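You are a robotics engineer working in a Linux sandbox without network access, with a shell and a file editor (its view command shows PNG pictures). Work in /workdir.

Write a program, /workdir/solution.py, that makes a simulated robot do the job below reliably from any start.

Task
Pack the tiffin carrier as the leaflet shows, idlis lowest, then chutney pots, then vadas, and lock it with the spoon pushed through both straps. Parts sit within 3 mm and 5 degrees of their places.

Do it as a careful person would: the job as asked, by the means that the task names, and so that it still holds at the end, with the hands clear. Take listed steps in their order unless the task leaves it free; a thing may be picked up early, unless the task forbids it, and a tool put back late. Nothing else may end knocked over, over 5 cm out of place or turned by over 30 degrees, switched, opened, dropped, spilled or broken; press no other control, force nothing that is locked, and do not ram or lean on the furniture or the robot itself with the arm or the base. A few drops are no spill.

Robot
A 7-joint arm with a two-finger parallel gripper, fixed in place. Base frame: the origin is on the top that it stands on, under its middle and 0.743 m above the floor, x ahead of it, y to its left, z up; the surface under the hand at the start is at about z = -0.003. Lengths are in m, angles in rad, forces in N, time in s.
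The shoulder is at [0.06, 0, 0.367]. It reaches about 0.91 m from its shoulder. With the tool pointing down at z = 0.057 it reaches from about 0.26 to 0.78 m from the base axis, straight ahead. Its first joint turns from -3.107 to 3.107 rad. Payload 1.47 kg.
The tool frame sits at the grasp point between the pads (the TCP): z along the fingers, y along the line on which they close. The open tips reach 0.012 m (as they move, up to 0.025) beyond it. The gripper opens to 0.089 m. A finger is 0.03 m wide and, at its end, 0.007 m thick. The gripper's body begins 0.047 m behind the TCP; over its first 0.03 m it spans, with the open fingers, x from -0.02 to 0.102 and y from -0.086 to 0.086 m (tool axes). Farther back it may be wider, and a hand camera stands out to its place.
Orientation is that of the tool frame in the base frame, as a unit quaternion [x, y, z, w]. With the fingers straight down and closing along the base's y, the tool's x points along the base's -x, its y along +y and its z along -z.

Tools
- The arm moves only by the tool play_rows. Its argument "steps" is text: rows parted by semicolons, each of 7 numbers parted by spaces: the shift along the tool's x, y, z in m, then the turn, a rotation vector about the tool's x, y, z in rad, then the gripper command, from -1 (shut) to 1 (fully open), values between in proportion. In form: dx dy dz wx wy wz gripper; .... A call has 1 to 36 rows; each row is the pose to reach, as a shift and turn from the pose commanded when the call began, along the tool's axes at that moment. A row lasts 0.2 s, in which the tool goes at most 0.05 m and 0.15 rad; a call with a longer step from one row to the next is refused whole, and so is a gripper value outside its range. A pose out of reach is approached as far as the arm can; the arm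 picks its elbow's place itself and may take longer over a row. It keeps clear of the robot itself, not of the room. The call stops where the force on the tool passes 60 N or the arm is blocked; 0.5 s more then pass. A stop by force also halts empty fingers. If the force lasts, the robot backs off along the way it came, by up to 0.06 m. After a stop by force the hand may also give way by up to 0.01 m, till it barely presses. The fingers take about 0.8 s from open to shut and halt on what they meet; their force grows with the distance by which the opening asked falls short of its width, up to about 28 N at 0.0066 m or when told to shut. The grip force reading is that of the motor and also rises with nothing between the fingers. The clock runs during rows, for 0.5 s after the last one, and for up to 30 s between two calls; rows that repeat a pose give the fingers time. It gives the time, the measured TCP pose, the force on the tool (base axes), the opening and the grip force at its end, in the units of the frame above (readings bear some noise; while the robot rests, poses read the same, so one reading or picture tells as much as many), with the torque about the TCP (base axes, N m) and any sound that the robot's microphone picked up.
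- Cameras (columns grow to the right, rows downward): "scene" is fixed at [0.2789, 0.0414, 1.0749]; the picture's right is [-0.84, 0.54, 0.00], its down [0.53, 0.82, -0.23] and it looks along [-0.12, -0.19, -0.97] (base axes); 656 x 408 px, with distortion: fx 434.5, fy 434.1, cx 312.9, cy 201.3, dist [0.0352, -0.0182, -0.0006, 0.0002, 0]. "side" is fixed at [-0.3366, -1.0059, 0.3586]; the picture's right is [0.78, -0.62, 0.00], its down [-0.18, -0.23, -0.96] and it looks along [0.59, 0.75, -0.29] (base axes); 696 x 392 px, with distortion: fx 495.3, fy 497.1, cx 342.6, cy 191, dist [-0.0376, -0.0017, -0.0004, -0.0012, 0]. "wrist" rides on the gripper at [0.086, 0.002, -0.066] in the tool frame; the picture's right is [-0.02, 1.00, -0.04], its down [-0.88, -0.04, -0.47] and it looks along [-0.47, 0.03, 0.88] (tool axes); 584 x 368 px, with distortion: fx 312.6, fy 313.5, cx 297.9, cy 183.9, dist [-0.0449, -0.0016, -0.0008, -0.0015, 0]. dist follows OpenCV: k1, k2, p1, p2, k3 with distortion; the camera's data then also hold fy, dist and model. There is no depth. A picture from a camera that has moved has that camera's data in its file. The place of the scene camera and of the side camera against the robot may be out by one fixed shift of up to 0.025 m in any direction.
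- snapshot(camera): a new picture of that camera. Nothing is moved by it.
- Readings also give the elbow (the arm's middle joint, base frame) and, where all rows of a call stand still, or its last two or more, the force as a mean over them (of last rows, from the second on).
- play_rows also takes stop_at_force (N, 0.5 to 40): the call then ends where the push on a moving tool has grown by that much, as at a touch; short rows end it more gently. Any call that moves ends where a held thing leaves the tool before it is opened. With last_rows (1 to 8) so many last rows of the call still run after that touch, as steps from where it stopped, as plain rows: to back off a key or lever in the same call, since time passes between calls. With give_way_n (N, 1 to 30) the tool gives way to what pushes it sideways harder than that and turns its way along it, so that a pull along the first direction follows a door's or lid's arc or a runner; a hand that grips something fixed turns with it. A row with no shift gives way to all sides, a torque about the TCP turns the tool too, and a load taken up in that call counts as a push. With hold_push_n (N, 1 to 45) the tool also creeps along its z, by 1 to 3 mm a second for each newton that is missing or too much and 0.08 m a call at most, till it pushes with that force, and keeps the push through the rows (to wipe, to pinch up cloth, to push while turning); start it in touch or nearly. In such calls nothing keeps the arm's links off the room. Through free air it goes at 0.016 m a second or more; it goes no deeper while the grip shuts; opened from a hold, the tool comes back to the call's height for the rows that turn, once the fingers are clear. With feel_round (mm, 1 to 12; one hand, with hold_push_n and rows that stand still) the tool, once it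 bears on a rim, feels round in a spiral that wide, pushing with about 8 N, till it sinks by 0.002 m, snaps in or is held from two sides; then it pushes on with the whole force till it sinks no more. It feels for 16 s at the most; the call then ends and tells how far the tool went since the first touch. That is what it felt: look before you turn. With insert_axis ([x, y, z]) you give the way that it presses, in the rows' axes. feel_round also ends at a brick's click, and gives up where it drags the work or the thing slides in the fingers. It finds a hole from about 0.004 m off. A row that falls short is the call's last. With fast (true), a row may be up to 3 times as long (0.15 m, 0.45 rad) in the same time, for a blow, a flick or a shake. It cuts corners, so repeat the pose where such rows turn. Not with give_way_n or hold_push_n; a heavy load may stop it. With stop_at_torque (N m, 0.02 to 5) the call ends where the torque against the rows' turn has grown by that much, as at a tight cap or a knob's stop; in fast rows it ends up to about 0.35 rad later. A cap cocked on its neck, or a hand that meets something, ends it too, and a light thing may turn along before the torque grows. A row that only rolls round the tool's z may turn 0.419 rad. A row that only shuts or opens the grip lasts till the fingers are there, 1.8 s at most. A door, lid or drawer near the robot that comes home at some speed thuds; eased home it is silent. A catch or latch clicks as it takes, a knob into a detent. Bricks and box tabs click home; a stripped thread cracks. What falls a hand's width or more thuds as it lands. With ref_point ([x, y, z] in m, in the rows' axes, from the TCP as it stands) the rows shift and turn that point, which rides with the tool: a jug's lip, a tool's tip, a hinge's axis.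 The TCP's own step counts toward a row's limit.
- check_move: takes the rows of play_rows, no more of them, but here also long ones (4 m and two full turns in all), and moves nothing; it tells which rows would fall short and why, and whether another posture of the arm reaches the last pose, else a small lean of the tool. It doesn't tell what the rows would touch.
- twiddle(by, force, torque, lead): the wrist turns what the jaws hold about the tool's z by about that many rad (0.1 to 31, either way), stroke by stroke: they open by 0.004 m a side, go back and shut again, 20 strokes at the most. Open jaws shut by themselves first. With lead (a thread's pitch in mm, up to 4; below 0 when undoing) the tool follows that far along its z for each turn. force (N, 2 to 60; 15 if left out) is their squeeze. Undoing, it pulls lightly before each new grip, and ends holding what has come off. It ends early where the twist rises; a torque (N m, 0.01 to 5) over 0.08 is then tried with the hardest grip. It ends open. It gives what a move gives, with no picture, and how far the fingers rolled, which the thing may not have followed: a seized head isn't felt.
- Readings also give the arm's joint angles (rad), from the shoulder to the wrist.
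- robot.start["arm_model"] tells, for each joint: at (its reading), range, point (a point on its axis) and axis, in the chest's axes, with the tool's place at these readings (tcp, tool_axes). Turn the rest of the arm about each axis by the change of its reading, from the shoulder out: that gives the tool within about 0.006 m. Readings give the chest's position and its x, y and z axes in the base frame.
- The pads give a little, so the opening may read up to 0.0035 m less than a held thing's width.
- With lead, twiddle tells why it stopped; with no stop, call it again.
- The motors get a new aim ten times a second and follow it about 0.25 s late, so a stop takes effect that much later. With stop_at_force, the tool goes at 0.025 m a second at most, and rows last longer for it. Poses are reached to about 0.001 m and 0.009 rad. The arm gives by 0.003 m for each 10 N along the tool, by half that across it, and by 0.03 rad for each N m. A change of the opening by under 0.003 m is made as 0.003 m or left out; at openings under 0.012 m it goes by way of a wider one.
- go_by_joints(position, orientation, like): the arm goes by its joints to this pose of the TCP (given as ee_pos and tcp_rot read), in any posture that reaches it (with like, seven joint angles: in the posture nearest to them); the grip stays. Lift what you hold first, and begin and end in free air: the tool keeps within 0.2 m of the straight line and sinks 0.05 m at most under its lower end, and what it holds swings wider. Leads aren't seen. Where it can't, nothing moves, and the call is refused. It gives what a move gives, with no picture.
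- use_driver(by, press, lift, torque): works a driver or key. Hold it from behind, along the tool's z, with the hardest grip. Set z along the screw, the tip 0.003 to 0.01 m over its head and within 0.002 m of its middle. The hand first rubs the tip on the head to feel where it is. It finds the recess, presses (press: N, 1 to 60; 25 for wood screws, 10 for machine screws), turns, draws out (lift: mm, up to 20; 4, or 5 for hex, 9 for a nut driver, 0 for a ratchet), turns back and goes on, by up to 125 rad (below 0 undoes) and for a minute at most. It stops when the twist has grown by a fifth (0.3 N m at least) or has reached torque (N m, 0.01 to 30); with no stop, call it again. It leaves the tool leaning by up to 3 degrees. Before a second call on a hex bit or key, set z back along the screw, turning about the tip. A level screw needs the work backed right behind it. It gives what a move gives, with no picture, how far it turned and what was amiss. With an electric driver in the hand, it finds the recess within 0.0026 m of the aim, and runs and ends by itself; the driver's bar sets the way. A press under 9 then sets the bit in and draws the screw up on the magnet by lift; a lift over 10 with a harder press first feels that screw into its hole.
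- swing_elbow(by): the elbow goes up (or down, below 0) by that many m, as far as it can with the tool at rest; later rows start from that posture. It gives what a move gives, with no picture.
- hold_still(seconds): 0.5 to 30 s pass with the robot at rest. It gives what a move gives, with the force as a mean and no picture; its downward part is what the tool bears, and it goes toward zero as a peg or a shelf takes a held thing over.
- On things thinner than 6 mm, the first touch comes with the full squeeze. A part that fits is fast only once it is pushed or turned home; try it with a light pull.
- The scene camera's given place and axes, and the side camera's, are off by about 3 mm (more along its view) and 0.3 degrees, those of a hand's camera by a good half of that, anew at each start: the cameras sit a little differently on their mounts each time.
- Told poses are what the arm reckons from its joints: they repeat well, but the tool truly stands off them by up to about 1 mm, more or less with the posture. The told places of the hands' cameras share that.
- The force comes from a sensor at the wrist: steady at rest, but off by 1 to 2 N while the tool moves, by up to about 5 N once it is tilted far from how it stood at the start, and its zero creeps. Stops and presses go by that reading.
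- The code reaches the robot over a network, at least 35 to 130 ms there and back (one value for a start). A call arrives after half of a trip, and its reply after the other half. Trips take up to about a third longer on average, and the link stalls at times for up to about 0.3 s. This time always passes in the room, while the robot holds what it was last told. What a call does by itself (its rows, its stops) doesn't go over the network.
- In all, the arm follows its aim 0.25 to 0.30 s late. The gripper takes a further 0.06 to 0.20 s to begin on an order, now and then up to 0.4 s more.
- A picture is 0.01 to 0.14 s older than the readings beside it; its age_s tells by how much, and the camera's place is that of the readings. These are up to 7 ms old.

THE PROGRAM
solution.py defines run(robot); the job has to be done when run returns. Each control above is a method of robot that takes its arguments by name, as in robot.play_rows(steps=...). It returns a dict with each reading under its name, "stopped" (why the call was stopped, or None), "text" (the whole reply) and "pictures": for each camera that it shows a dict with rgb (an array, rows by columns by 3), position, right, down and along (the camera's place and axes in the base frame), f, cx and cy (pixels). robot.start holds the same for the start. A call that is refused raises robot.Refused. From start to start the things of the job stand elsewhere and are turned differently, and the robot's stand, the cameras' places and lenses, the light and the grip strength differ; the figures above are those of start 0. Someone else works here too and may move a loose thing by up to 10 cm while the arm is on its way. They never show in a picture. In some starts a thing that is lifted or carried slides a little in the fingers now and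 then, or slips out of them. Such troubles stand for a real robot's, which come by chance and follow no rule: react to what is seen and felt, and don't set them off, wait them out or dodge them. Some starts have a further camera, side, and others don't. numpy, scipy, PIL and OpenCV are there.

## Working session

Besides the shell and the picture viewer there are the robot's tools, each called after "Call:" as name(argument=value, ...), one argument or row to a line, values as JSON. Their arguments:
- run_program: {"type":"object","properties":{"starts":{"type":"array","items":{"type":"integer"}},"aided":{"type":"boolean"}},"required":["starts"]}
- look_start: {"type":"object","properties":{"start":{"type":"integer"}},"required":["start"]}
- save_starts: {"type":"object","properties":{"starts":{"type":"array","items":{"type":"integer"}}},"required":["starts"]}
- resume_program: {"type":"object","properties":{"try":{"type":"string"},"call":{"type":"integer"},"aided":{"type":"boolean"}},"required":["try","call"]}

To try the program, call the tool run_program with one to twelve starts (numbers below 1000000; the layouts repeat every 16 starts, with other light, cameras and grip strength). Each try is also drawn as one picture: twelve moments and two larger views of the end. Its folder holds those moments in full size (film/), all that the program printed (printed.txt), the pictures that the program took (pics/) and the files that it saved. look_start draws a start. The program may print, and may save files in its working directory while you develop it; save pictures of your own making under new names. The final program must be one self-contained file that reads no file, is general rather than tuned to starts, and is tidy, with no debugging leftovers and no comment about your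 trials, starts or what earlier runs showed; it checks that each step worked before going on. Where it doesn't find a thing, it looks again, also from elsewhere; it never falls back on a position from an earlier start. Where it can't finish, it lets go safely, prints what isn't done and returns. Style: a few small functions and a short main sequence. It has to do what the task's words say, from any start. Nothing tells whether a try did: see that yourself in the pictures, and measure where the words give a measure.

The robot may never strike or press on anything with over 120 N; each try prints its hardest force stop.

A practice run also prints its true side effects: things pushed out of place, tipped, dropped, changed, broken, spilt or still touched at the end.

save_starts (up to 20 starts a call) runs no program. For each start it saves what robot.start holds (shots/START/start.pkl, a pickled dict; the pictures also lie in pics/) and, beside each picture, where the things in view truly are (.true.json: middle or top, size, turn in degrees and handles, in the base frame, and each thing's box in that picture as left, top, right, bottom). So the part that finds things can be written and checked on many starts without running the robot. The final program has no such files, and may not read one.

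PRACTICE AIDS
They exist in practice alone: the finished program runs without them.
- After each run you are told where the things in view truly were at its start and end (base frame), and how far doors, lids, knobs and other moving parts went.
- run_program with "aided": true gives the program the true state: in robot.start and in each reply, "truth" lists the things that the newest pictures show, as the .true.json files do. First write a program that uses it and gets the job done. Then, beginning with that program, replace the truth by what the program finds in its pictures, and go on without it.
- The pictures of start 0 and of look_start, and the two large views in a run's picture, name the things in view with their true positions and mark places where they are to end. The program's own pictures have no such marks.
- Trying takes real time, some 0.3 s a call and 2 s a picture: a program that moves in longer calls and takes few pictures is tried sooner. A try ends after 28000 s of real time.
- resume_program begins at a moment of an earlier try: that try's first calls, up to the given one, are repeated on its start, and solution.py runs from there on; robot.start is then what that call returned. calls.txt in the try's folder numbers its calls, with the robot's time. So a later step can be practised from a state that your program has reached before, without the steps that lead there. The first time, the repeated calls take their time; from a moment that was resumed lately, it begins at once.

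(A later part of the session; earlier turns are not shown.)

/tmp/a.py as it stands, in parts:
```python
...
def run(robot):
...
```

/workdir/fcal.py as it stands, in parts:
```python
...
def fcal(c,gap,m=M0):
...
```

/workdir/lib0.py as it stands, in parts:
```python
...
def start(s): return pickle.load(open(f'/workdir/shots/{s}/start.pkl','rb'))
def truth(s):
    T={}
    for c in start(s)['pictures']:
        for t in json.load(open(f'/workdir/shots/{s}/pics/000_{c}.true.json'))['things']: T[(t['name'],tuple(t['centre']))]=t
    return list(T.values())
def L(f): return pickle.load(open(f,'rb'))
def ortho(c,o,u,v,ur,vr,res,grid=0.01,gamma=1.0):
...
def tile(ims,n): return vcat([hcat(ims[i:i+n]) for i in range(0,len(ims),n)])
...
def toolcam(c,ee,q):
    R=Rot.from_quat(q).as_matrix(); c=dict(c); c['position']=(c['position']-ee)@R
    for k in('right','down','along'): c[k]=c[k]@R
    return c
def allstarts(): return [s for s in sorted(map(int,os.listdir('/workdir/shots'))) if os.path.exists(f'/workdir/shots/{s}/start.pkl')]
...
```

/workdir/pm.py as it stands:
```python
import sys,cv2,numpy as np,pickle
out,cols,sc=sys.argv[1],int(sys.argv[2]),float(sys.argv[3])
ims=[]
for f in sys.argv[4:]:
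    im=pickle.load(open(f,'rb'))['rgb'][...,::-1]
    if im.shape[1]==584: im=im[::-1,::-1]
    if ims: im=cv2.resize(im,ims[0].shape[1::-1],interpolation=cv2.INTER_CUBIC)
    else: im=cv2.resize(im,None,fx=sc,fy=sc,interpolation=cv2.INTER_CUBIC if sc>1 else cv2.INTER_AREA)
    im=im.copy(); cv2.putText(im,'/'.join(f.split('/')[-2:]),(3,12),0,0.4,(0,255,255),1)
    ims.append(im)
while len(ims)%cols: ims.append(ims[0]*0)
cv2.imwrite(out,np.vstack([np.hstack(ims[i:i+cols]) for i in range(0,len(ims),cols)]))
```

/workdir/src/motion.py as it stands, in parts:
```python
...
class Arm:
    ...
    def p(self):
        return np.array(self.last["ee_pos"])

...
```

Call:
run_program(
  starts=[0,7,3],
  aided=true,
)

```text
start 0: the program ran to its end; ended at 165 s after 139 calls; force stops 0; side effects: none; picture: runs/015_start0/film.png
truly, at the start (base frame, m): tiffin frame middle [0.207, -0.243, 0.09], turned 92.0 degrees; tiffin tin middle [0.211, -0.036, 0.025], turned 81.0 degrees; tiffin tin middle [0.359, -0.068, 0.025], turned 123.0 degrees; tiffin tin middle [0.236, 0.112, 0.025], turned 77.0 degrees; tiffin lid middle [0.391, 0.086, 0.016], turned -177.0 degrees; idli middle [0.349, -0.362, 0.007], turned 166.0 degrees; idli middle [0.176, -0.411, 0.012], turned -160.0 degrees; idli middle [0.126, -0.527, 0.012], turned -76.0 degrees; idli middle [0.274, -0.607, 0.012], turned -150.0 degrees; chutney pot middle [0.299, -0.531, 0.017], turned -64.0 degrees; chutney pot middle [0.236, -0.675, 0.017], turned -174.0 degrees; chutney pot middle [0.17, -0.63, 0.017], turned -138.0 degrees; vada middle [0.242, -0.453, 0.012], turned 174.0 degrees; vada middle [0.215, -0.548, 0.012], turned 16.0 degrees; vada middle [0.104, -0.608, 0.012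], turned 32.0 degrees; tiffin handle middle [0.084, -0.494, 0.027], turned 67.0 degrees
truly, at the end (base frame, m): tiffin frame middle [0.207, -0.243, 0.09], turned 92.0 degrees; tiffin tin middle [0.211, -0.036, 0.025], turned 81.0 degrees; tiffin tin middle [0.206, -0.244, 0.026], turned 83.0 degrees; tiffin tin middle [0.206, -0.244, 0.068], turned -6.0 degrees; tiffin lid middle [0.391, 0.086, 0.016], turned -177.0 degrees; idli middle [0.349, -0.362, 0.007], turned 166.0 degrees; idli middle [0.176, -0.411, 0.012], turned -160.0 degrees; idli middle [0.126, -0.527, 0.012], turned -76.0 degrees; idli middle [0.274, -0.607, 0.012], turned -150.0 degrees; chutney pot middle [0.19, -0.213, 0.066], turned -52.0 degrees; chutney pot middle [0.236, -0.675, 0.017], turned -174.0 degrees; chutney pot middle [0.17, -0.63, 0.017], turned -138.0 degrees; vada middle [0.242, -0.453, 0.012], turned 174.0 degrees; vada middle [0.215, -0.548, 0.012], turned 16.0 degrees; vada middle [0.104, -0.608, 0.012], turned 32.0 degrees; tiffin handle middle [0.084, -0.494, 0.027], turned 67.0 degrees
16
tin [ 0. -1.  0.]; tin [-1. -1. -2.]; pot [ 1.  2. -2.]; 18, in run
    try: _run(SPY)
         ~~~~^^^^^
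  File "solution.py", line 383, in run
    j.transfer('tin', z * UP, lambda g: j.frame.yaw + np.array([0, 180, 10, -10, 190, 170, 20, -20, 200, 160]))
    ~~~~~~~~~~^^^^^^^^^^^^^^^^^^^^^^^^^^^^^^^^^^^^^^^^^^^^^^^^^^^^^^^^^^^^^^^^^^^^^^^^^^^^^^^^^^^^^^^^^^^^^^^^^
  File "solution.py", line 345, in transfer
    arm.travel(shifted(pose, .10 * UP), pose); s.locate(thing); arm.grip(g.width + .016)
    ~~~~~~~~~~^^^^^^^^^^^^^^^^^^^^^^^^^^^^^^^
  File "solution.py", line 227, in travel
    raise Trouble("out of reach")
<run_path>.Trouble: out of reach

start 7: the program ran to its end; ended at 351 s after 307 calls; force stops 0; side effects: none; picture: runs/015_start7/film.png
truly, at the start (base frame, m): tiffin frame middle [0.495, -0.213, 0.08], turned -164.0 degrees; tiffin tin middle [0.825, -0.075, 0.022], turned -11.0 degrees; tiffin tin middle [0.693, -0.097, 0.022], turned -73.0 degrees; tiffin tin middle [0.847, -0.224, 0.022], turned -32.0 degrees; tiffin lid middle [0.695, -0.23, 0.013], turned -137.0 degrees; idli middle [0.415, -0.355, 0.005], turned 1.0 degrees; idli middle [0.218, -0.244, 0.009], turned -106.0 degrees; idli middle [0.189, -0.375, 0.009], turned -142.0 degrees; idli middle [0.302, -0.22, 0.009], turned 1.0 degrees; chutney pot middle [0.27, -0.357, 0.014], turned -86.0 degrees; chutney pot middle [0.278, -0.287, 0.014], turned -123.0 degrees; chutney pot middle [0.2, -0.296, 0.014], turned 93.0 degrees; vada middle [0.114, -0.372, 0.009], turned -114.0 degrees; vada middle [0.129, -0.231, 0.009], turned -100.0 degrees; vada middle [0.134, -0.291, 0.009], turned 11.0 degrees; tiffin handle middle [0.205, -0.177, 0.023], turned 3.0 degrees
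truly, at the end (base frame, m): tiffin frame middle [0.495, -0.213, 0.08], turned -164.0 degrees; tiffin tin middle [0.495, -0.213, 0.06], turned 36.0 degrees; tiffin tin middle [0.495, -0.213, 0.021], turned -65.0 degrees; tiffin tin middle [0.495, -0.214, 0.099], turned 28.0 degrees; tiffin lid middle [0.495, -0.214, 0.129], turned -134.0 degrees; idli middle [0.415, -0.355, 0.005], turned 1.0 degrees; idli middle [0.221, -0.243, 0.009], turned -105.0 degrees; idli middle [0.194, -0.374, 0.009], turned -141.0 degrees; idli middle [0.304, -0.217, 0.009], turned 2.0 degrees; chutney pot middle [0.475, -0.235, 0.058], turned -168.0 degrees; chutney pot middle [0.281, -0.285, 0.014], turned -122.0 degrees; chutney pot middle [0.204, -0.295, 0.014], turned 94.0 degrees; vada middle [0.474, -0.234, 0.092], turned 9.0 degrees; vada middle [0.131, -0.232, 0.009], turned -99.0 degrees; vada middle [0.138, -0.291, 0.009], turned 12.0 degrees; tiffin handle middle [0.495, -0.213, 0.166], turned 16.0 degrees
16
tin [ 0. -1.  1.]; tin [ 0.  0. -1.]; pot [ 1. -0. -1.]; tin [-1. -1. -3.]; vada [-0.  1. -3.]; lid [ 0. -1. -5.]; handle [ 0.  0. -5.];

start 3: the program ran to its end; ended at 138 s after 111 calls; force stops 0; side effects: tiffin pot2 is still touched; picture: runs/015_start3/film.png
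truly, at the start (base frame, m): tiffin frame middle [0.252, 0.01, 0.089], turned -177.0 degrees; tiffin tin middle [0.202, 0.277, 0.023], turned -176.0 degrees; tiffin tin middle [0.343, 0.218, 0.023], turned -96.0 degrees; tiffin tin middle [0.399, 0.353, 0.023], turned 114.0 degrees; tiffin lid middle [0.259, 0.411, 0.014], turned 38.0 degrees; idli middle [0.413, -0.008, 0.005], turned 9.0 degrees; idli middle [0.234, -0.149, 0.01], turned 138.0 degrees; idli middle [0.363, -0.292, 0.01], turned 51.0 degrees; idli middle [0.215, -0.262, 0.01], turned -126.0 degrees; chutney pot middle [0.313, -0.175, 0.015], turned 50.0 degrees; chutney pot middle [0.359, -0.356, 0.015], turned 65.0 degrees; chutney pot middle [0.208, -0.326, 0.015], turned 43.0 degrees; vada middle [0.373, -0.197, 0.01], turned 177.0 degrees; vada middle [0.284, -0.266, 0.01], turned 169.0 degrees; vada middle [0.275, -0.329, 0.01], turned 3.0 degrees; tiffin handle middle [0.0, -0.292, 0.021], turned -104.0 degrees
truly, at the end (base frame, m): tiffin frame middle [0.252, 0.011, 0.089], turned -177.0 degrees; tiffin tin middle [0.253, 0.01, 0.067], turned 114.0 degrees; tiffin tin middle [0.252, 0.01, 0.024], turned -139.0 degrees; tiffin tin middle [0.399, 0.353, 0.023], turned 114.0 degrees; tiffin lid middle [0.259, 0.411, 0.014], turned 38.0 degrees; idli middle [0.413, -0.008, 0.005], turned 9.0 degrees; idli middle [0.234, -0.149, 0.01], turned 138.0 degrees; idli middle [0.363, -0.292, 0.01], turned 51.0 degrees; idli middle [0.215, -0.262, 0.01], turned -126.0 degrees; chutney pot middle [0.313, -0.175, 0.015], turned 50.0 degrees; chutney pot middle [0.359, -0.356, 0.015], turned 65.0 degrees; chutney pot middle [0.333, -0.01, 0.307], turned 114.0 degrees; vada middle [0.373, -0.197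, 0.01], turned 177.0 degrees; vada middle [0.284, -0.266, 0.01], turned 169.0 degrees; vada middle [0.275, -0.329, 0.01], turned 3.0 degrees; tiffin handle middle [0.0, -0.292, 0.021], turned -104.0 degrees
16
tin [0. 0. 0.]; tin [ 1. -1. -2.]; olution.py", line 384, in run
    for a in angles[:level>0]: j.transfer(food, r * unit(a) + (z + 6) * UP, lambda g: j.frame.yaw + every(g))
                               ~~~~~~~~~~^^^^^^^^^^^^^^^^^^^^^^^^^^^^^^^^^^^^^^^^^^^^^^^^^^^^^^^^^^^^^^^^^^^^
  File "solution.py", line 362, in transfer
    arm.travel(at_height(goal, s.table + 175 * u + goal.p[2] - target()[2] + .015), goal); s.locate(thing)
    ~~~~~~~~~~^^^^^^^^^^^^^^^^^^^^^^^^^^^^^^^^^^^^^^^^^^^^^^^^^^^^^^^^^^^^^^^^^^^^^^^^^^^
  File "solution.py", line 227, in travel
    raise Trouble("out of reach")
<run_path>.Trouble: out of reach
```

```bash
cd /workdir && W=330 ./lg 015_start0 131 140 | grep -E "#|plan"; W=330 ./lg 015_start3 104 112| grep -E "#|plan"; ./lg 015_start3 | grep plan | tail -1; ./lg 015_start7 | grep -E "plan|REFUSED|stopped|heard" | cut -c1-170; ./lg 015_start7 | grep -A7 "plan tin.*847"
```

```text
 #131 snap s029
plan tin[211. -36. 1.] y81.0 [-0. 0.0641 0.0242 0. 0.0032] pick c0.0 13.6mm y171 put c0.0 13.2mm rel20 drop 0.000
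 #132 play 3 t157 [ 205.7 -240.1 330.2] y127.1 l-6.1 r0.2 F [0.0, 0.0, 0.0] M [0.0, 0.0, -0.02] g88.7/0.1 q [-1.8 -0.7 0.6 2.5 0.4 1.4 -0.5] 
 #133 go_b t160 [ 288.9 -161.3 329.6] y170.8 l-0.2 r0.0 F [-0.1, 0.0, 0.0] M [0.01, -0.02, -0.01] g88.7/0.0 q [ 0.2 -0.9 -0.6 2.6 -0.5 1.3 0. ] 
 #134 check_move would fall short: row 12, 13, 14, 15 (row 12: the arm would meet the robot's body; short by 0.009 m and 0.0 rad; another posture of the arm reaches the last pose)
 #135 go_b t163 [ 288.6 -161.7 329.7] y170.9 l-0.1 r-0.2 F [0.0, 0.0, -0.1] M [0.01, -0.01, -0.01] g88.7/0.1 q [-1.3 -0.8 0.6 2.6 0.4 1.3 -0.9] 
 #136 check_move would fall short: row 12, 13, 14, 15 (row 12: the arm would meet the robot's body; short by 0.009 m and 0.0 rad; another posture of the arm reaches the last pose)
 #137 go_b t165 [ 289.2 -161.1 329.7] y170.9 l-0.3 r0.1 F [0.1, -0.1, -0.3] M [0.02, 0.0, -0.01] g88.7/0.1 q [-0.6 -0.7 -0. 2.6 -0. 1.2 -0.4] 
 #138 check_move would fall short: row 12, 13, 14, 15 (row 12: joint 4 at its end (1 is at the shoulder); short by 0.009 m and 0.0 rad; another posture of the arm reaches the last pose)
 #104 play 10 t133 [ 212.2 -329.5 330.3] y142.9 l0.1 r-0.1 F [0.0, -0.4, -0.8] M [0.06, 0.0, -0.01] g48.6/28.0 q [-1.1 -0.4 -0. 2.4 -0. 1.1 -0.5] 
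 #104 REFUSED go_by_joints it found no way there; nothing moved
 #105 go_b t136 [340.3 -5.7 330.4] y-147.0 l-0.2 r-0.2 F [-0.1, -0.2, -0.6] M [0.04, -0.02, 0.0] g48.6/27.5 q [ 0.7 -0.8 -0.6 2.6 -0.4 1.3 -0.2] 
 #106 check_move would fall short: row 11, 12, 13 (row 11: joint 2, 4 at its end (1 is at the shoulder); short by 0.013 m and 0.0 rad; another posture of the arm reaches the last pose)
 #107 go_b t138 [340. -5.8 329.9] y-146.9 l0.0 r0.0 F [0.0, -0.3, -0.6] M [0.06, 0.01, -0.01] g48.6/28.0 q [-0. -0.7 -0. 2.6 -0. 1.2 -0.6] 
 #108 check_move would fall short: row 12, 13 (row 12: joint 2, 4 at its end (1 is at the shoulder); short by 0.024 m and 0.017 rad; another posture of the arm reaches the last pose)
plan pot[ 208. -326. -1.] y43.0 [-0.007 0. 0.014 0. 0.0497] pick c0.0 5.2mm y143 put c0.6 4.5mm rel30 drop 0.000
plan tin[693. -97. -1.] y-73.0 [-0. 0.0579 0.0194 0. 0.0029] pick c0.0 8.8mm y167 put c0.0 9.7mm rel-20 drop 0.000
 #30 play 19 stop_at=3 t41 [ 490.2 -271.3 42.8] y176.0 l0.1 r-0.1 F [-0.3, -0.1, 0.3] g5.1/24.5 q [-0.5 0.6 -0. 2.1 0. 0.4 -0.5] stopped in row 16: the force on the tool 
plan tin[825. -75. -1.] y-11.0 [-0.0032 0.0579 0.0194 15. 0.0029] pick c0.8 20.0mm y149 put c0.8 9.3mm rel0 drop 0.000
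 #73 play 19 stop_at=3 t93 [ 507.9 -268.3 80.6] y-164.0 l14.8 r-0.2 F [-0.9, 0.4, 0.7] g5.5/25.2 q [-0.6 0.5 0.1 2.2 0.5 0.3 -1.3] stopped in row 17: the force on the too
plan pot[ 270. -357. -1.] y-86.0 [0.007 0. 0.0132 6. 0.0444] pick c0.3 6.9mm y124 put c0.3 4.6mm rel-155 drop 0.000
plan tin[ 847. -224. -1.] y-32.0 [-0.0078 0.0579 0.0194 33. 0.0029] pick c1.6 20.0mm y148 put c1.6 7.1mm rel10 drop 0.000
 #159 play 19 stop_at=3 t192 [ 515.9 -265.9 116.6] y-153.9 l33.0 r0.0 F [-1.1, 0.1, 0.2] g6.6/26.2 q [-0.7 0.5 0.1 2.1 1.1 0.5 -2.1] stopped in row 19: the force on the t
plan vada[ 114. -372. -1.] y-114.0 [-0.007 0. 0.0053 0. 0.0464] pick c0.0 8.8mm y96 put c0.4 2.6mm rel20 drop 0.000
plan lid[ 695. -230. -1.] y-137.0 [-0. 0. 0.0126 0. 0.027 ] pick c0.0 20.0mm y163 put c0.0 20.0mm rel-30 drop 0.000
 #246 play 19 stop_at=3 t288 [ 495.1 -213.8 152. ] y166.1 l0.2 r-0.0 F [0.1, -0.5, 0.3] g30.8/25.9 q [-0.4 0.3 -0. 2.2 0. 0.6 -0.2] stopped in row 19: the force on the to
plan handle[ 205. -177. -1.] y3.0 [0. 0. 0.0266 0. 0.0135] pick c0.0 20.0mm y183 put c0.0 20.0mm rel0 drop 0.000
 #294 play 19 stop_at=3 t340 [ 495.3 -213.9 193.6] y-163.9 l0.1 r-0.1 F [0.1, 0.2, 0.6] g13.3/25.6 q [-0.4 0.2 -0. 2.2 0. 0.7 -0.7] stopped in row 19: the force on the to
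plan tin[ 847. -224. -1.] y-32.0 [-0.0078 0.0579 0.0194 33. 0.0029] pick c1.6 20.0mm y148 put c1.6 7.1mm rel10 drop 0.000
locate tin[ 847. -224. -1.] y-32.0 [0. 0. 0.] [0]
locate tin[ 847. -224. -1.] y-32.0 [0. 0. 0.] [0]
locate tin[ 845. -225. -1.] y-31.0 [-2. -1. 0.] [1]
locate tin[ 845. -224. 49.] y-31.0 [-0.2 -0.4 0.4] [1]
locate tin[ 494. -215. 178.] y27.0 [-0. -0.3 -0.2] [1]
locate tin[ 496. -212. 92.] y27.0 [0.4 0.8 0.6] [1]
 #159 play 19 stop_at=3 t192 [ 515.9 -265.9 116.6] y-153.9 l33.0 r0.0 F [-1.1, 0.1, 0.2] g6.6/26.2 q [-0.7 0.5 0.1 2.1 1.1 0.5 -2.1] stopped in row 19: the force on the tool changed by as much as was 
```

```bash
cd /workdir
python - <<'E'
from lib0 import *
ims=[]
for s in [0,1,2,3,4,37,6,7,8,9,10,11,12,13,14,15]:
    T=truth(s); 
    if len(T)<16 and os.path.exists(f'shots/{s+16}/start.pkl') and len(truth(s+16))>len(T): s+=16; T=truth(s)
    r=lambda t:np.hypot(t['centre'][0]-.06,t['centre'][1])
    f=[t for t in T if 'frame' in t['name']][0]
    print(s,len(T),'s=%.3f'%(f['size'][2]/.175),'frame',f['centre'][:2],f['yaw'],'r%.2f'%r(f),[(t['name'].split()[-1],t['centre'][:2],round(float(r(t)),3),t['yaw']) for t in T if (r(t)<.215 or 'handle' in t['name']) and t is not f])
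    c=start(s)['pictures']['scene']; o=np.array([*f['centre'][:2],0])
    im=ortho(c,o,[0,-1,0],[-1,0,0],(-.48,.48),(-.48,.48),.0026,grid=0); cv2.putText(im,str(s),(5,20),0,.7,(0,255,255),2); ims.append(im)
cv2.imwrite('v/a.png',tile(ims,4))
E
```

```text
0 16 s=1.069 frame [0.207, -0.243] 92.0 r0.28 [('tin', [0.211, -0.036], 0.155, 81.0), ('tin', [0.236, 0.112], 0.209, 77.0), ('handle', [0.084, -0.494], 0.495, 67.0)]
1 16 s=0.943 frame [0.334, -0.259] -5.0 r0.38 [('handle', [0.053, -0.477], 0.477, 75.0)]
2 16 s=1.057 frame [0.315, -0.267] 104.0 r0.37 [('tin', [0.229, 0.056], 0.178, -62.0), ('lid', [0.242, -0.087], 0.202, 130.0), ('handle', [0.257, -0.654], 0.683, -93.0)]
3 16 s=1.080 frame [0.252, 0.01] -177.0 r0.19 [('handle', [0.0, -0.292], 0.298, -104.0)]
4 16 s=0.989 frame [0.365, -0.23] 37.0 r0.38 [('tin', [0.222, 0.004], 0.162, 7.0), ('lid', [0.204, 0.136], 0.198, 125.0), ('handle', [0.272, -0.5], 0.543, -83.0)]
37 16 s=1.069 frame [0.247, 0.013] -174.0 r0.19 [('handle', [0.2, -0.269], 0.303, 105.0)]
6 16 s=0.966 frame [0.3, -0.345] -178.0 r0.42 [('tin', [0.195, -0.128], 0.186, -32.0), ('lid', [0.208, 0.013], 0.149, 134.0), ('handle', [-0.008, -0.66], 0.663, -82.0)]
7 16 s=0.966 frame [0.495, -0.213] -164.0 r0.48 [('handle', [0.205, -0.177], 0.229, 3.0)]
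8 16 s=0.937 frame [0.3, -0.216] 77.0 r0.32 [('tin', [0.241, 0.027], 0.183, -40.0), ('handle', [0.276, -0.467], 0.515, 90.0)]
9 16 s=0.926 frame [0.343, -0.365] 130.0 r0.46 [('handle', [0.13, -0.638], 0.642, 91.0)]
10 16 s=0.954 frame [0.377, -0.276] -77.0 r0.42 [('tin', [0.196, 0.11], 0.175, 72.0), ('tin', [0.22, -0.026], 0.162, -27.0), ('handle', [0.18, -0.546], 0.559, -95.0)]
11 16 s=1.006 frame [0.295, 0.092] 140.0 r0.25 [('handle', [0.206, -0.208], 0.254, 88.0)]
12 16 s=0.971 frame [0.35, 0.298] 174.0 r0.42 [('tin', [0.252, 0.089], 0.212, 19.0), ('tin', [0.221, -0.055], 0.17, 61.0), ('handle', [0.257, 0.574], 0.607, 91.0)]
13 16 s=0.977 frame [0.408, -0.023] 95.0 r0.35 [('tin', [0.214, -0.097], 0.182, -103.0), ('handle', [0.735, 0.037], 0.676, -151.0)]
14 16 s=0.954 frame [0.414, 0.197] -111.0 r0.41 [('handle', [0.244, -0.051], 0.191, 65.0)]
15 16 s=0.931 frame [0.337, -0.283] -82.0 r0.40 [('tin', [0.218, 0.048], 0.165, 15.0), ('lid', [0.218, -0.088], 0.181, 125.0), ('handle', [0.342, -0.554], 0.622, 90.0)]
```

View /workdir/v/a.png

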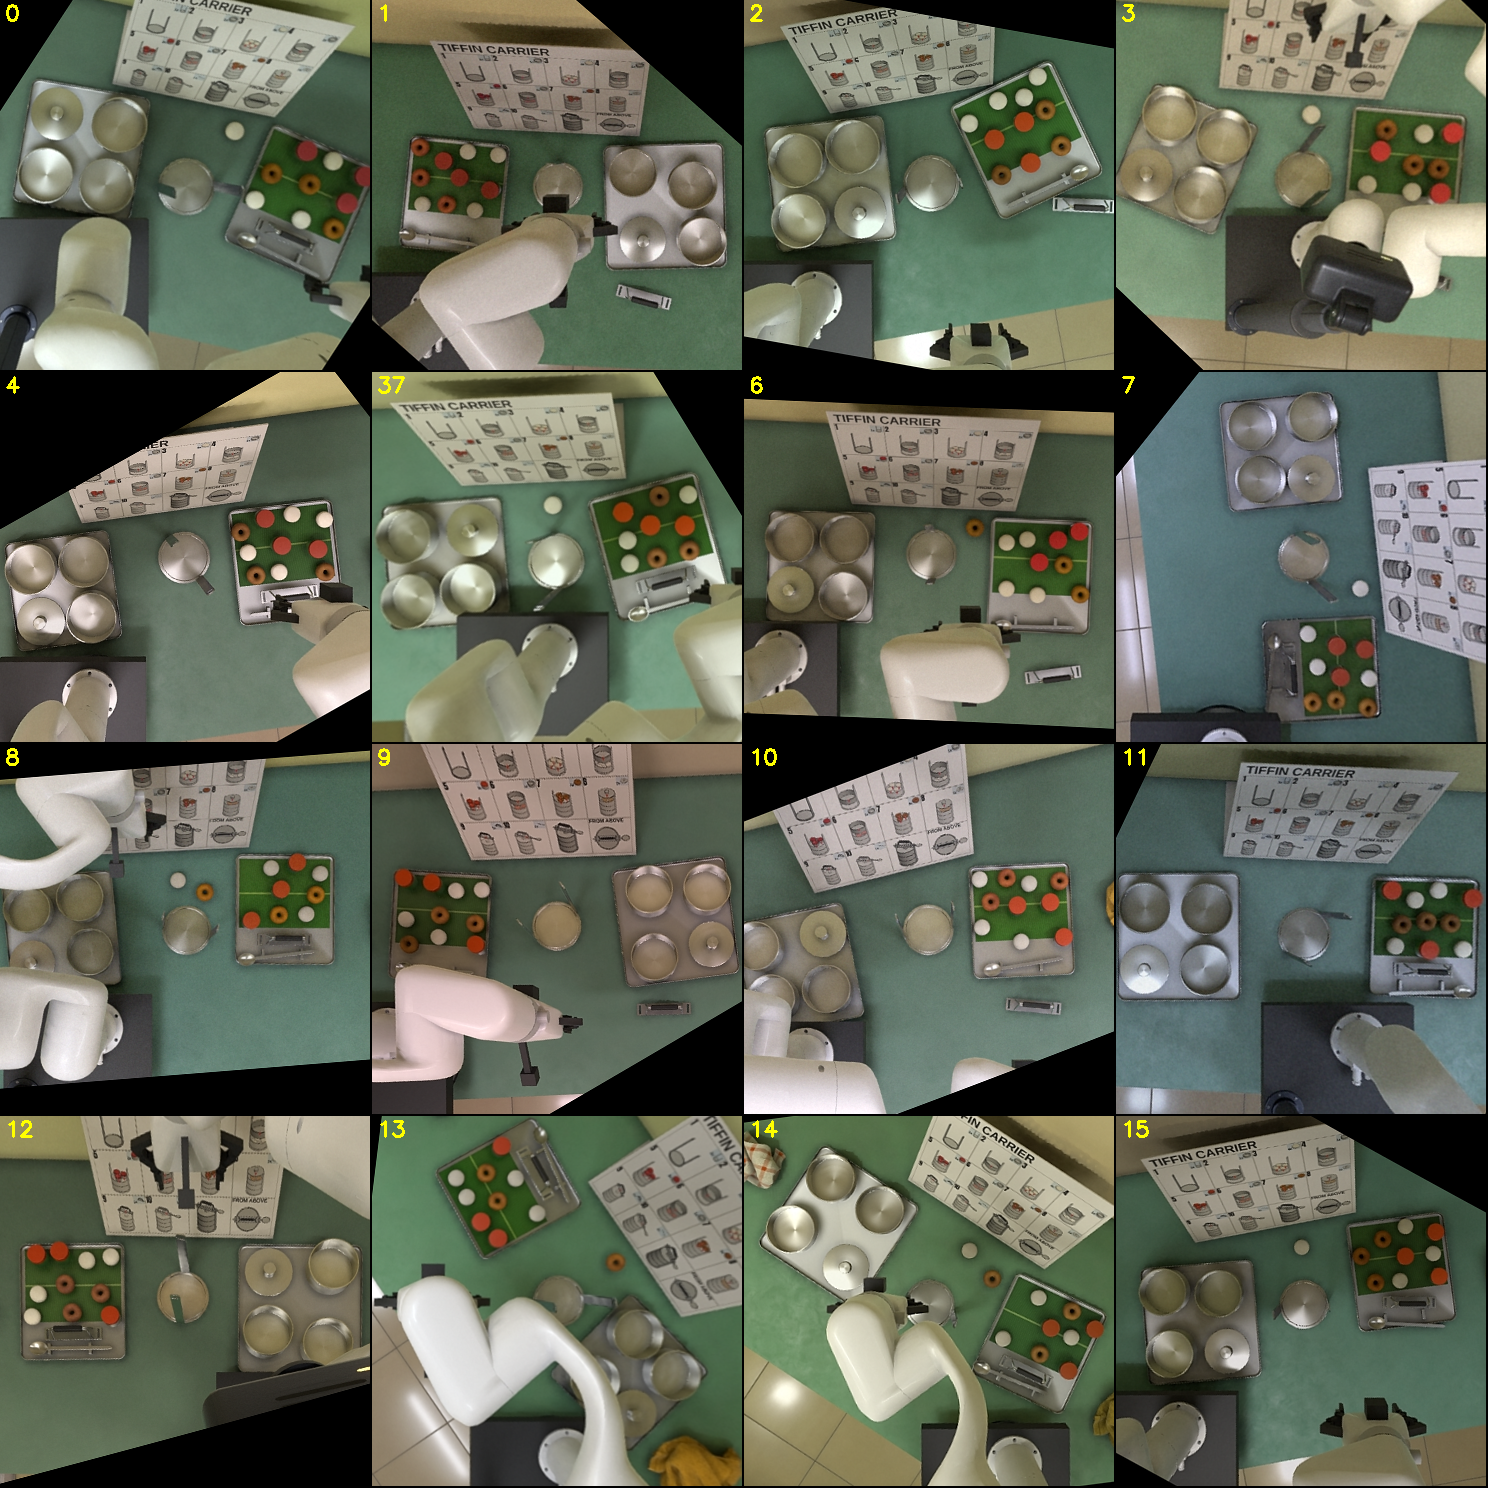

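```bash
cd /workdir && ls runs/015_start7/s*.pkl | wc -l; python pm.py v/a.png 3 0.9 runs/015_start7/s0{09,51,53,54,58,60,62,64,69}.pkl
```

```text
72
```

View /workdir/v/a.png

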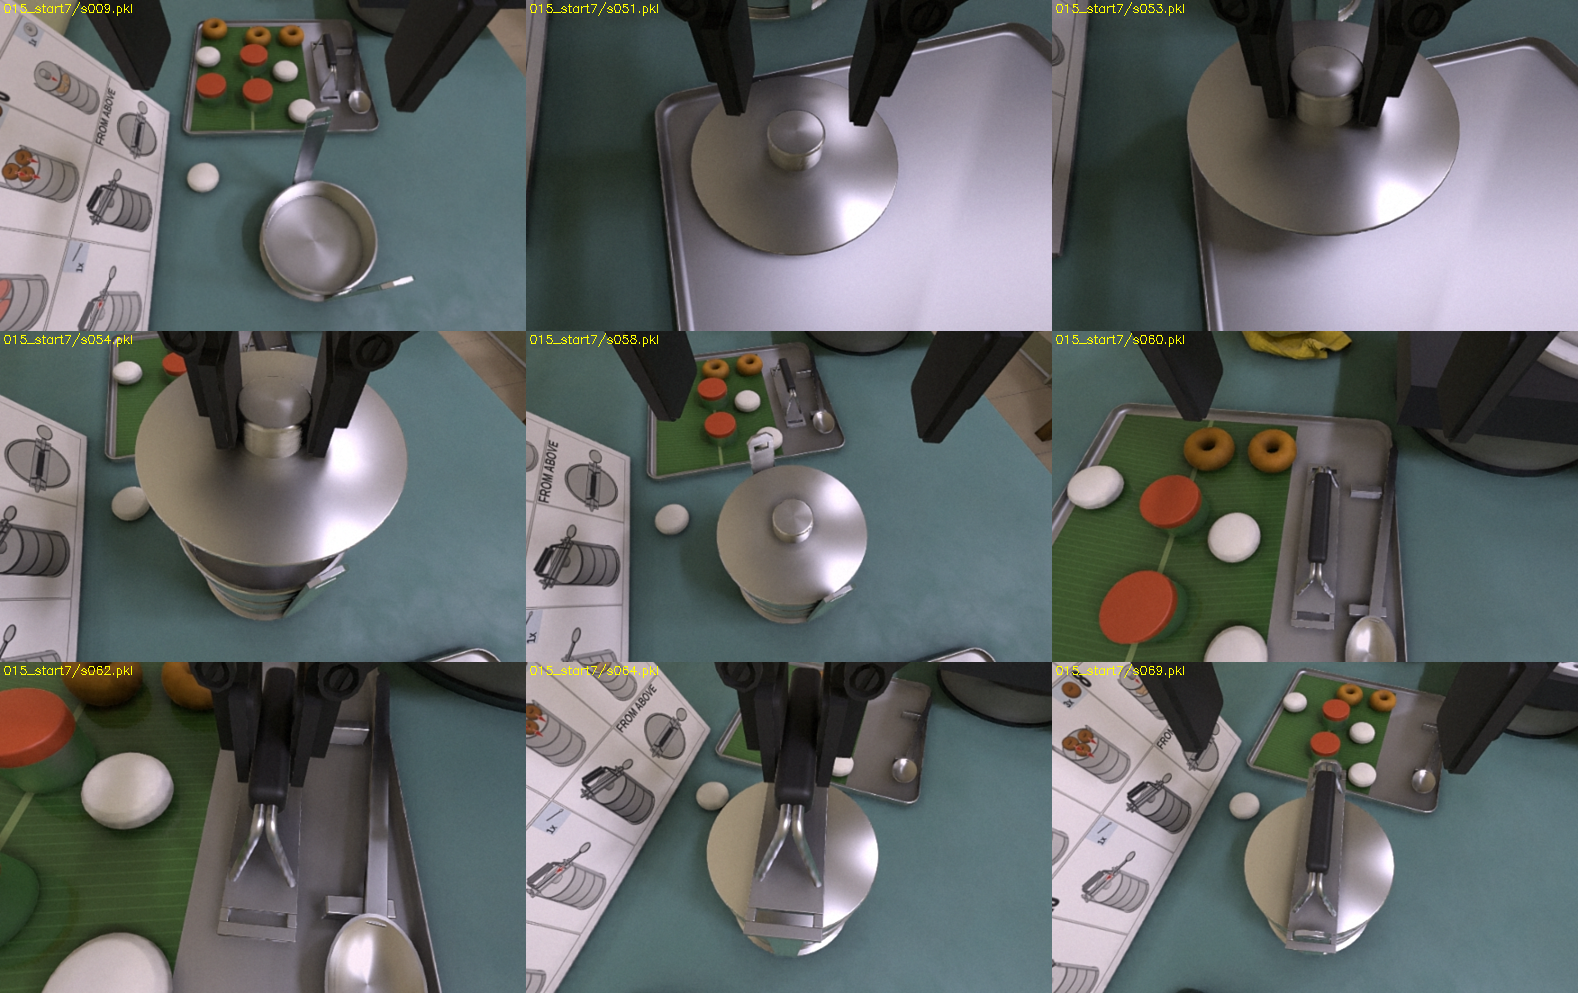

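```bash
cd /workdir && python - <<'E'
from lib0 import *
D={k:[] for k in('pot','vada','idli')}
for s in allstarts():
    d=start(s)
    for cam,c in d['pictures'].items():
        if cam=='side': continue
        per={k:[] for k in D}
        for t in json.load(open(f'shots/{s}/pics/000_{cam}.true.json'))['things']:
            k=t['name'].split()[-1]
            if k in D:
                l,tp,r,b=t['box']
                if min(r-l,b-tp)<14 or l<1 or tp<1: continue
                w=(r-l)//5;h=(b-tp)//5
                per[k].append(np.median(c['rgb'][tp+h:b-h,l+w:r-w].reshape(-1,3),0))
        for k in D:
            if len(per[k])>=3: D[k].append(np.median(per[k],0))
np.set_printoptions(precision=2,suppress=True,linewidth=170)
for k,v in D.items():
    v=np.array(v)+10; r,g,b=v.T; q=[0,5,25,50,75,95,100]
    print(k,len(v),'warm',np.percentile((r-g)/(r+g),q),'yel',np.percentile((g-b)/(r-b+1e-3),q),'sat',np.percentile(1-v.min(1)/v.max(1),q),'val',np.percentile(v.max(1),[0,50,100]))
E
cat > prof.py <<'E'
from lib0 import *
import fcal
def views(run):
    d=L(f'runs/{run}/start.pkl') if os.path.exists(f'runs/{run}/start.pkl') else start(int(run.split('start')[1]))
    x=fcal.fcal(toolcam(d['pictures']['wrist'],d['ee_pos'],d['tcp_rot']),d['finger_gap'],np.array([0.42,-1.99,14.89,15.66,7.5,-1.77])/1000)[0]
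    out=[]
    for f in sorted(glob.glob(f'runs/{run}/s[0-9]*.pkl')):
        c=L(f)
        if c['rgb'].shape[1]!=584: continue
        out.append(c)
    return out,x
if __name__=='__main__':
    import ba
    for r in (1,3,7,9,13,37):
        C,x=views(f'007_start{r}'); print(r,np.round(x*1000,1),end=' '); v,_=ba.ba(C); np.save(f'/tmp/ba{r}.npy',v)
E
time python prof.py
```

```text
1 [-0.6 -0.9 -2.9] 1873 t [-1.31 -0.58 -1.51] r(mrad) [ 1.78 -2.56 -3.26] sd [0.18 0.14 0.57 0.26 0.34 0.39] 0.7875221051927008
3 [ 0.  -0.6  0.7] 2066 t [-0.57  0.25  1.27] r(mrad) [-1.03  1.84  2.86] sd [0.18 0.14 0.58 0.31 0.31 0.36] 0.9908929942536728
7 [-0.4  1.2  0.6] 2058 t [-1.24  0.95  1.76] r(mrad) [-1.8   0.51  0.05] sd [0.19 0.14 0.64 0.29 0.39 0.4 ] 0.7738018871192066
9 [-0.7  0.8 -1.1] 1890 t [-1.63  1.16 -0.83] r(mrad) [0.89 0.59 0.04] sd [0.19 0.14 0.62 0.29 0.35 0.38] 0.8020628991154648
13 [ 1.4 -1.7  1.1] 1608 t [ 1.79 -1.12 -2.44] r(mrad) [-1.91  1.85  1.45] sd [0.2  0.16 0.65 0.33 0.36 0.38] 0.9924889304993799
37 [ 0.  -0.6  0.6] 1926 t [-0.74 -0.19  2.01] r(mrad) [ 0.55  0.09 -1.17] sd [0.18 0.14 0.59 0.32 0.34 0.39] 0.9420662527280551Traceback (most recent call last):
  File "<stdin>", line 11, in <module>
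KeyError: 'box'

real	0m15.193s
user	0m22.989s
sys	0m0.741s
```

```bash
cd /workdir && python - <<'E'
from lib0 import *
D={k:[] for k in('pot','vada','idli')}
J=json.load(open('shots/0/pics/000_scene.true.json')); print(J.keys(), str({k:v for k,v in J.items() if k!='things'})[:400])
E
```

```text
dict_keys(['time_s', 'things']) {'time_s': 0.0}
```

```bash
cd /workdir && python - <<'E'
from lib0 import *
D={k:[] for k in('pot','vada','idli')}
for s in allstarts():
    d=start(s)
    for cam,c in d['pictures'].items():
        if cam=='side': continue
        per={k:[] for k in D}
        for t in json.load(open(f'shots/{s}/pics/000_{cam}.true.json'))['things']:
            k=t['name'].split()[-1]
            if k in D and 'box' in t:
                l,tp,r,b=t['box']
                if min(r-l,b-tp)<12 or l<1 or tp<1: continue
                w=(r-l)//5;h=(b-tp)//5
                per[k].append(np.median(c['rgb'][tp+h:b-h,l+w:r-w].reshape(-1,3),0))
        for k in D:
            if len(per[k])>=3: D[k].append(np.median(per[k],0))
np.set_printoptions(precision=2,suppress=True,linewidth=170)
for k,v in D.items():
    v=np.array(v)+10; r,g,b=v.T; q=[0,5,25,50,75,95,100]
    print(k,len(v),'warm',np.percentile((r-g)/(r+g),q),'yel',np.percentile((g-b)/(r-b+1e-3),q),'sat',np.percentile(1-v.min(1)/v.max(1),q),'val',np.percentile(v.max(1),[0,50,100]))
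ims=[]
for r,i in ((1,12),(7,13),(9,12),(3,12),(13,13),(37,14)):
    c=L(f'runs/007_start{r}/s{i}.pkl'); T=truth(r); p=np.mean([t['centre'] for t in T if t['name'] in('chutney pot','vada')],0); f=[t for t in T if 'frame' in t['name']][0]; s=f['size'][2]/.175
    p[2]=f['foot_top_z'][0]+.012
    ims.append(ortho(c,p,[0,-s,0],[-s,0,0],(-.23,.23),(-.23,.23),.001,grid=.04))
cv2.imwrite('v/a.png',tile(ims,3))
E
```

```text
pot 53 warm [0.17 0.32 0.41 0.44 0.47 0.54 0.58] yel [-0.07  0.    0.07  0.15  0.24  0.33  0.51] sat [0.5  0.61 0.68 0.72 0.77 0.86 0.88] val [ 88. 166. 234.]
vada 50 warm [0.15 0.16 0.19 0.21 0.24 0.27 0.31] yel [0.31 0.33 0.43 0.49 0.53 0.57 0.59] sat [0.53 0.57 0.63 0.69 0.72 0.78 0.82] val [ 86.  126.5 180. ]
idli 55 warm [-0.02 -0.01  0.01  0.03  0.04  0.06  0.1 ] yel [-5250.       0.07     0.54     0.64     0.84     1.17     2.2 ] sat [0.02 0.07 0.12 0.15 0.21 0.27 0.32] val [129.  187.  258.5]
```

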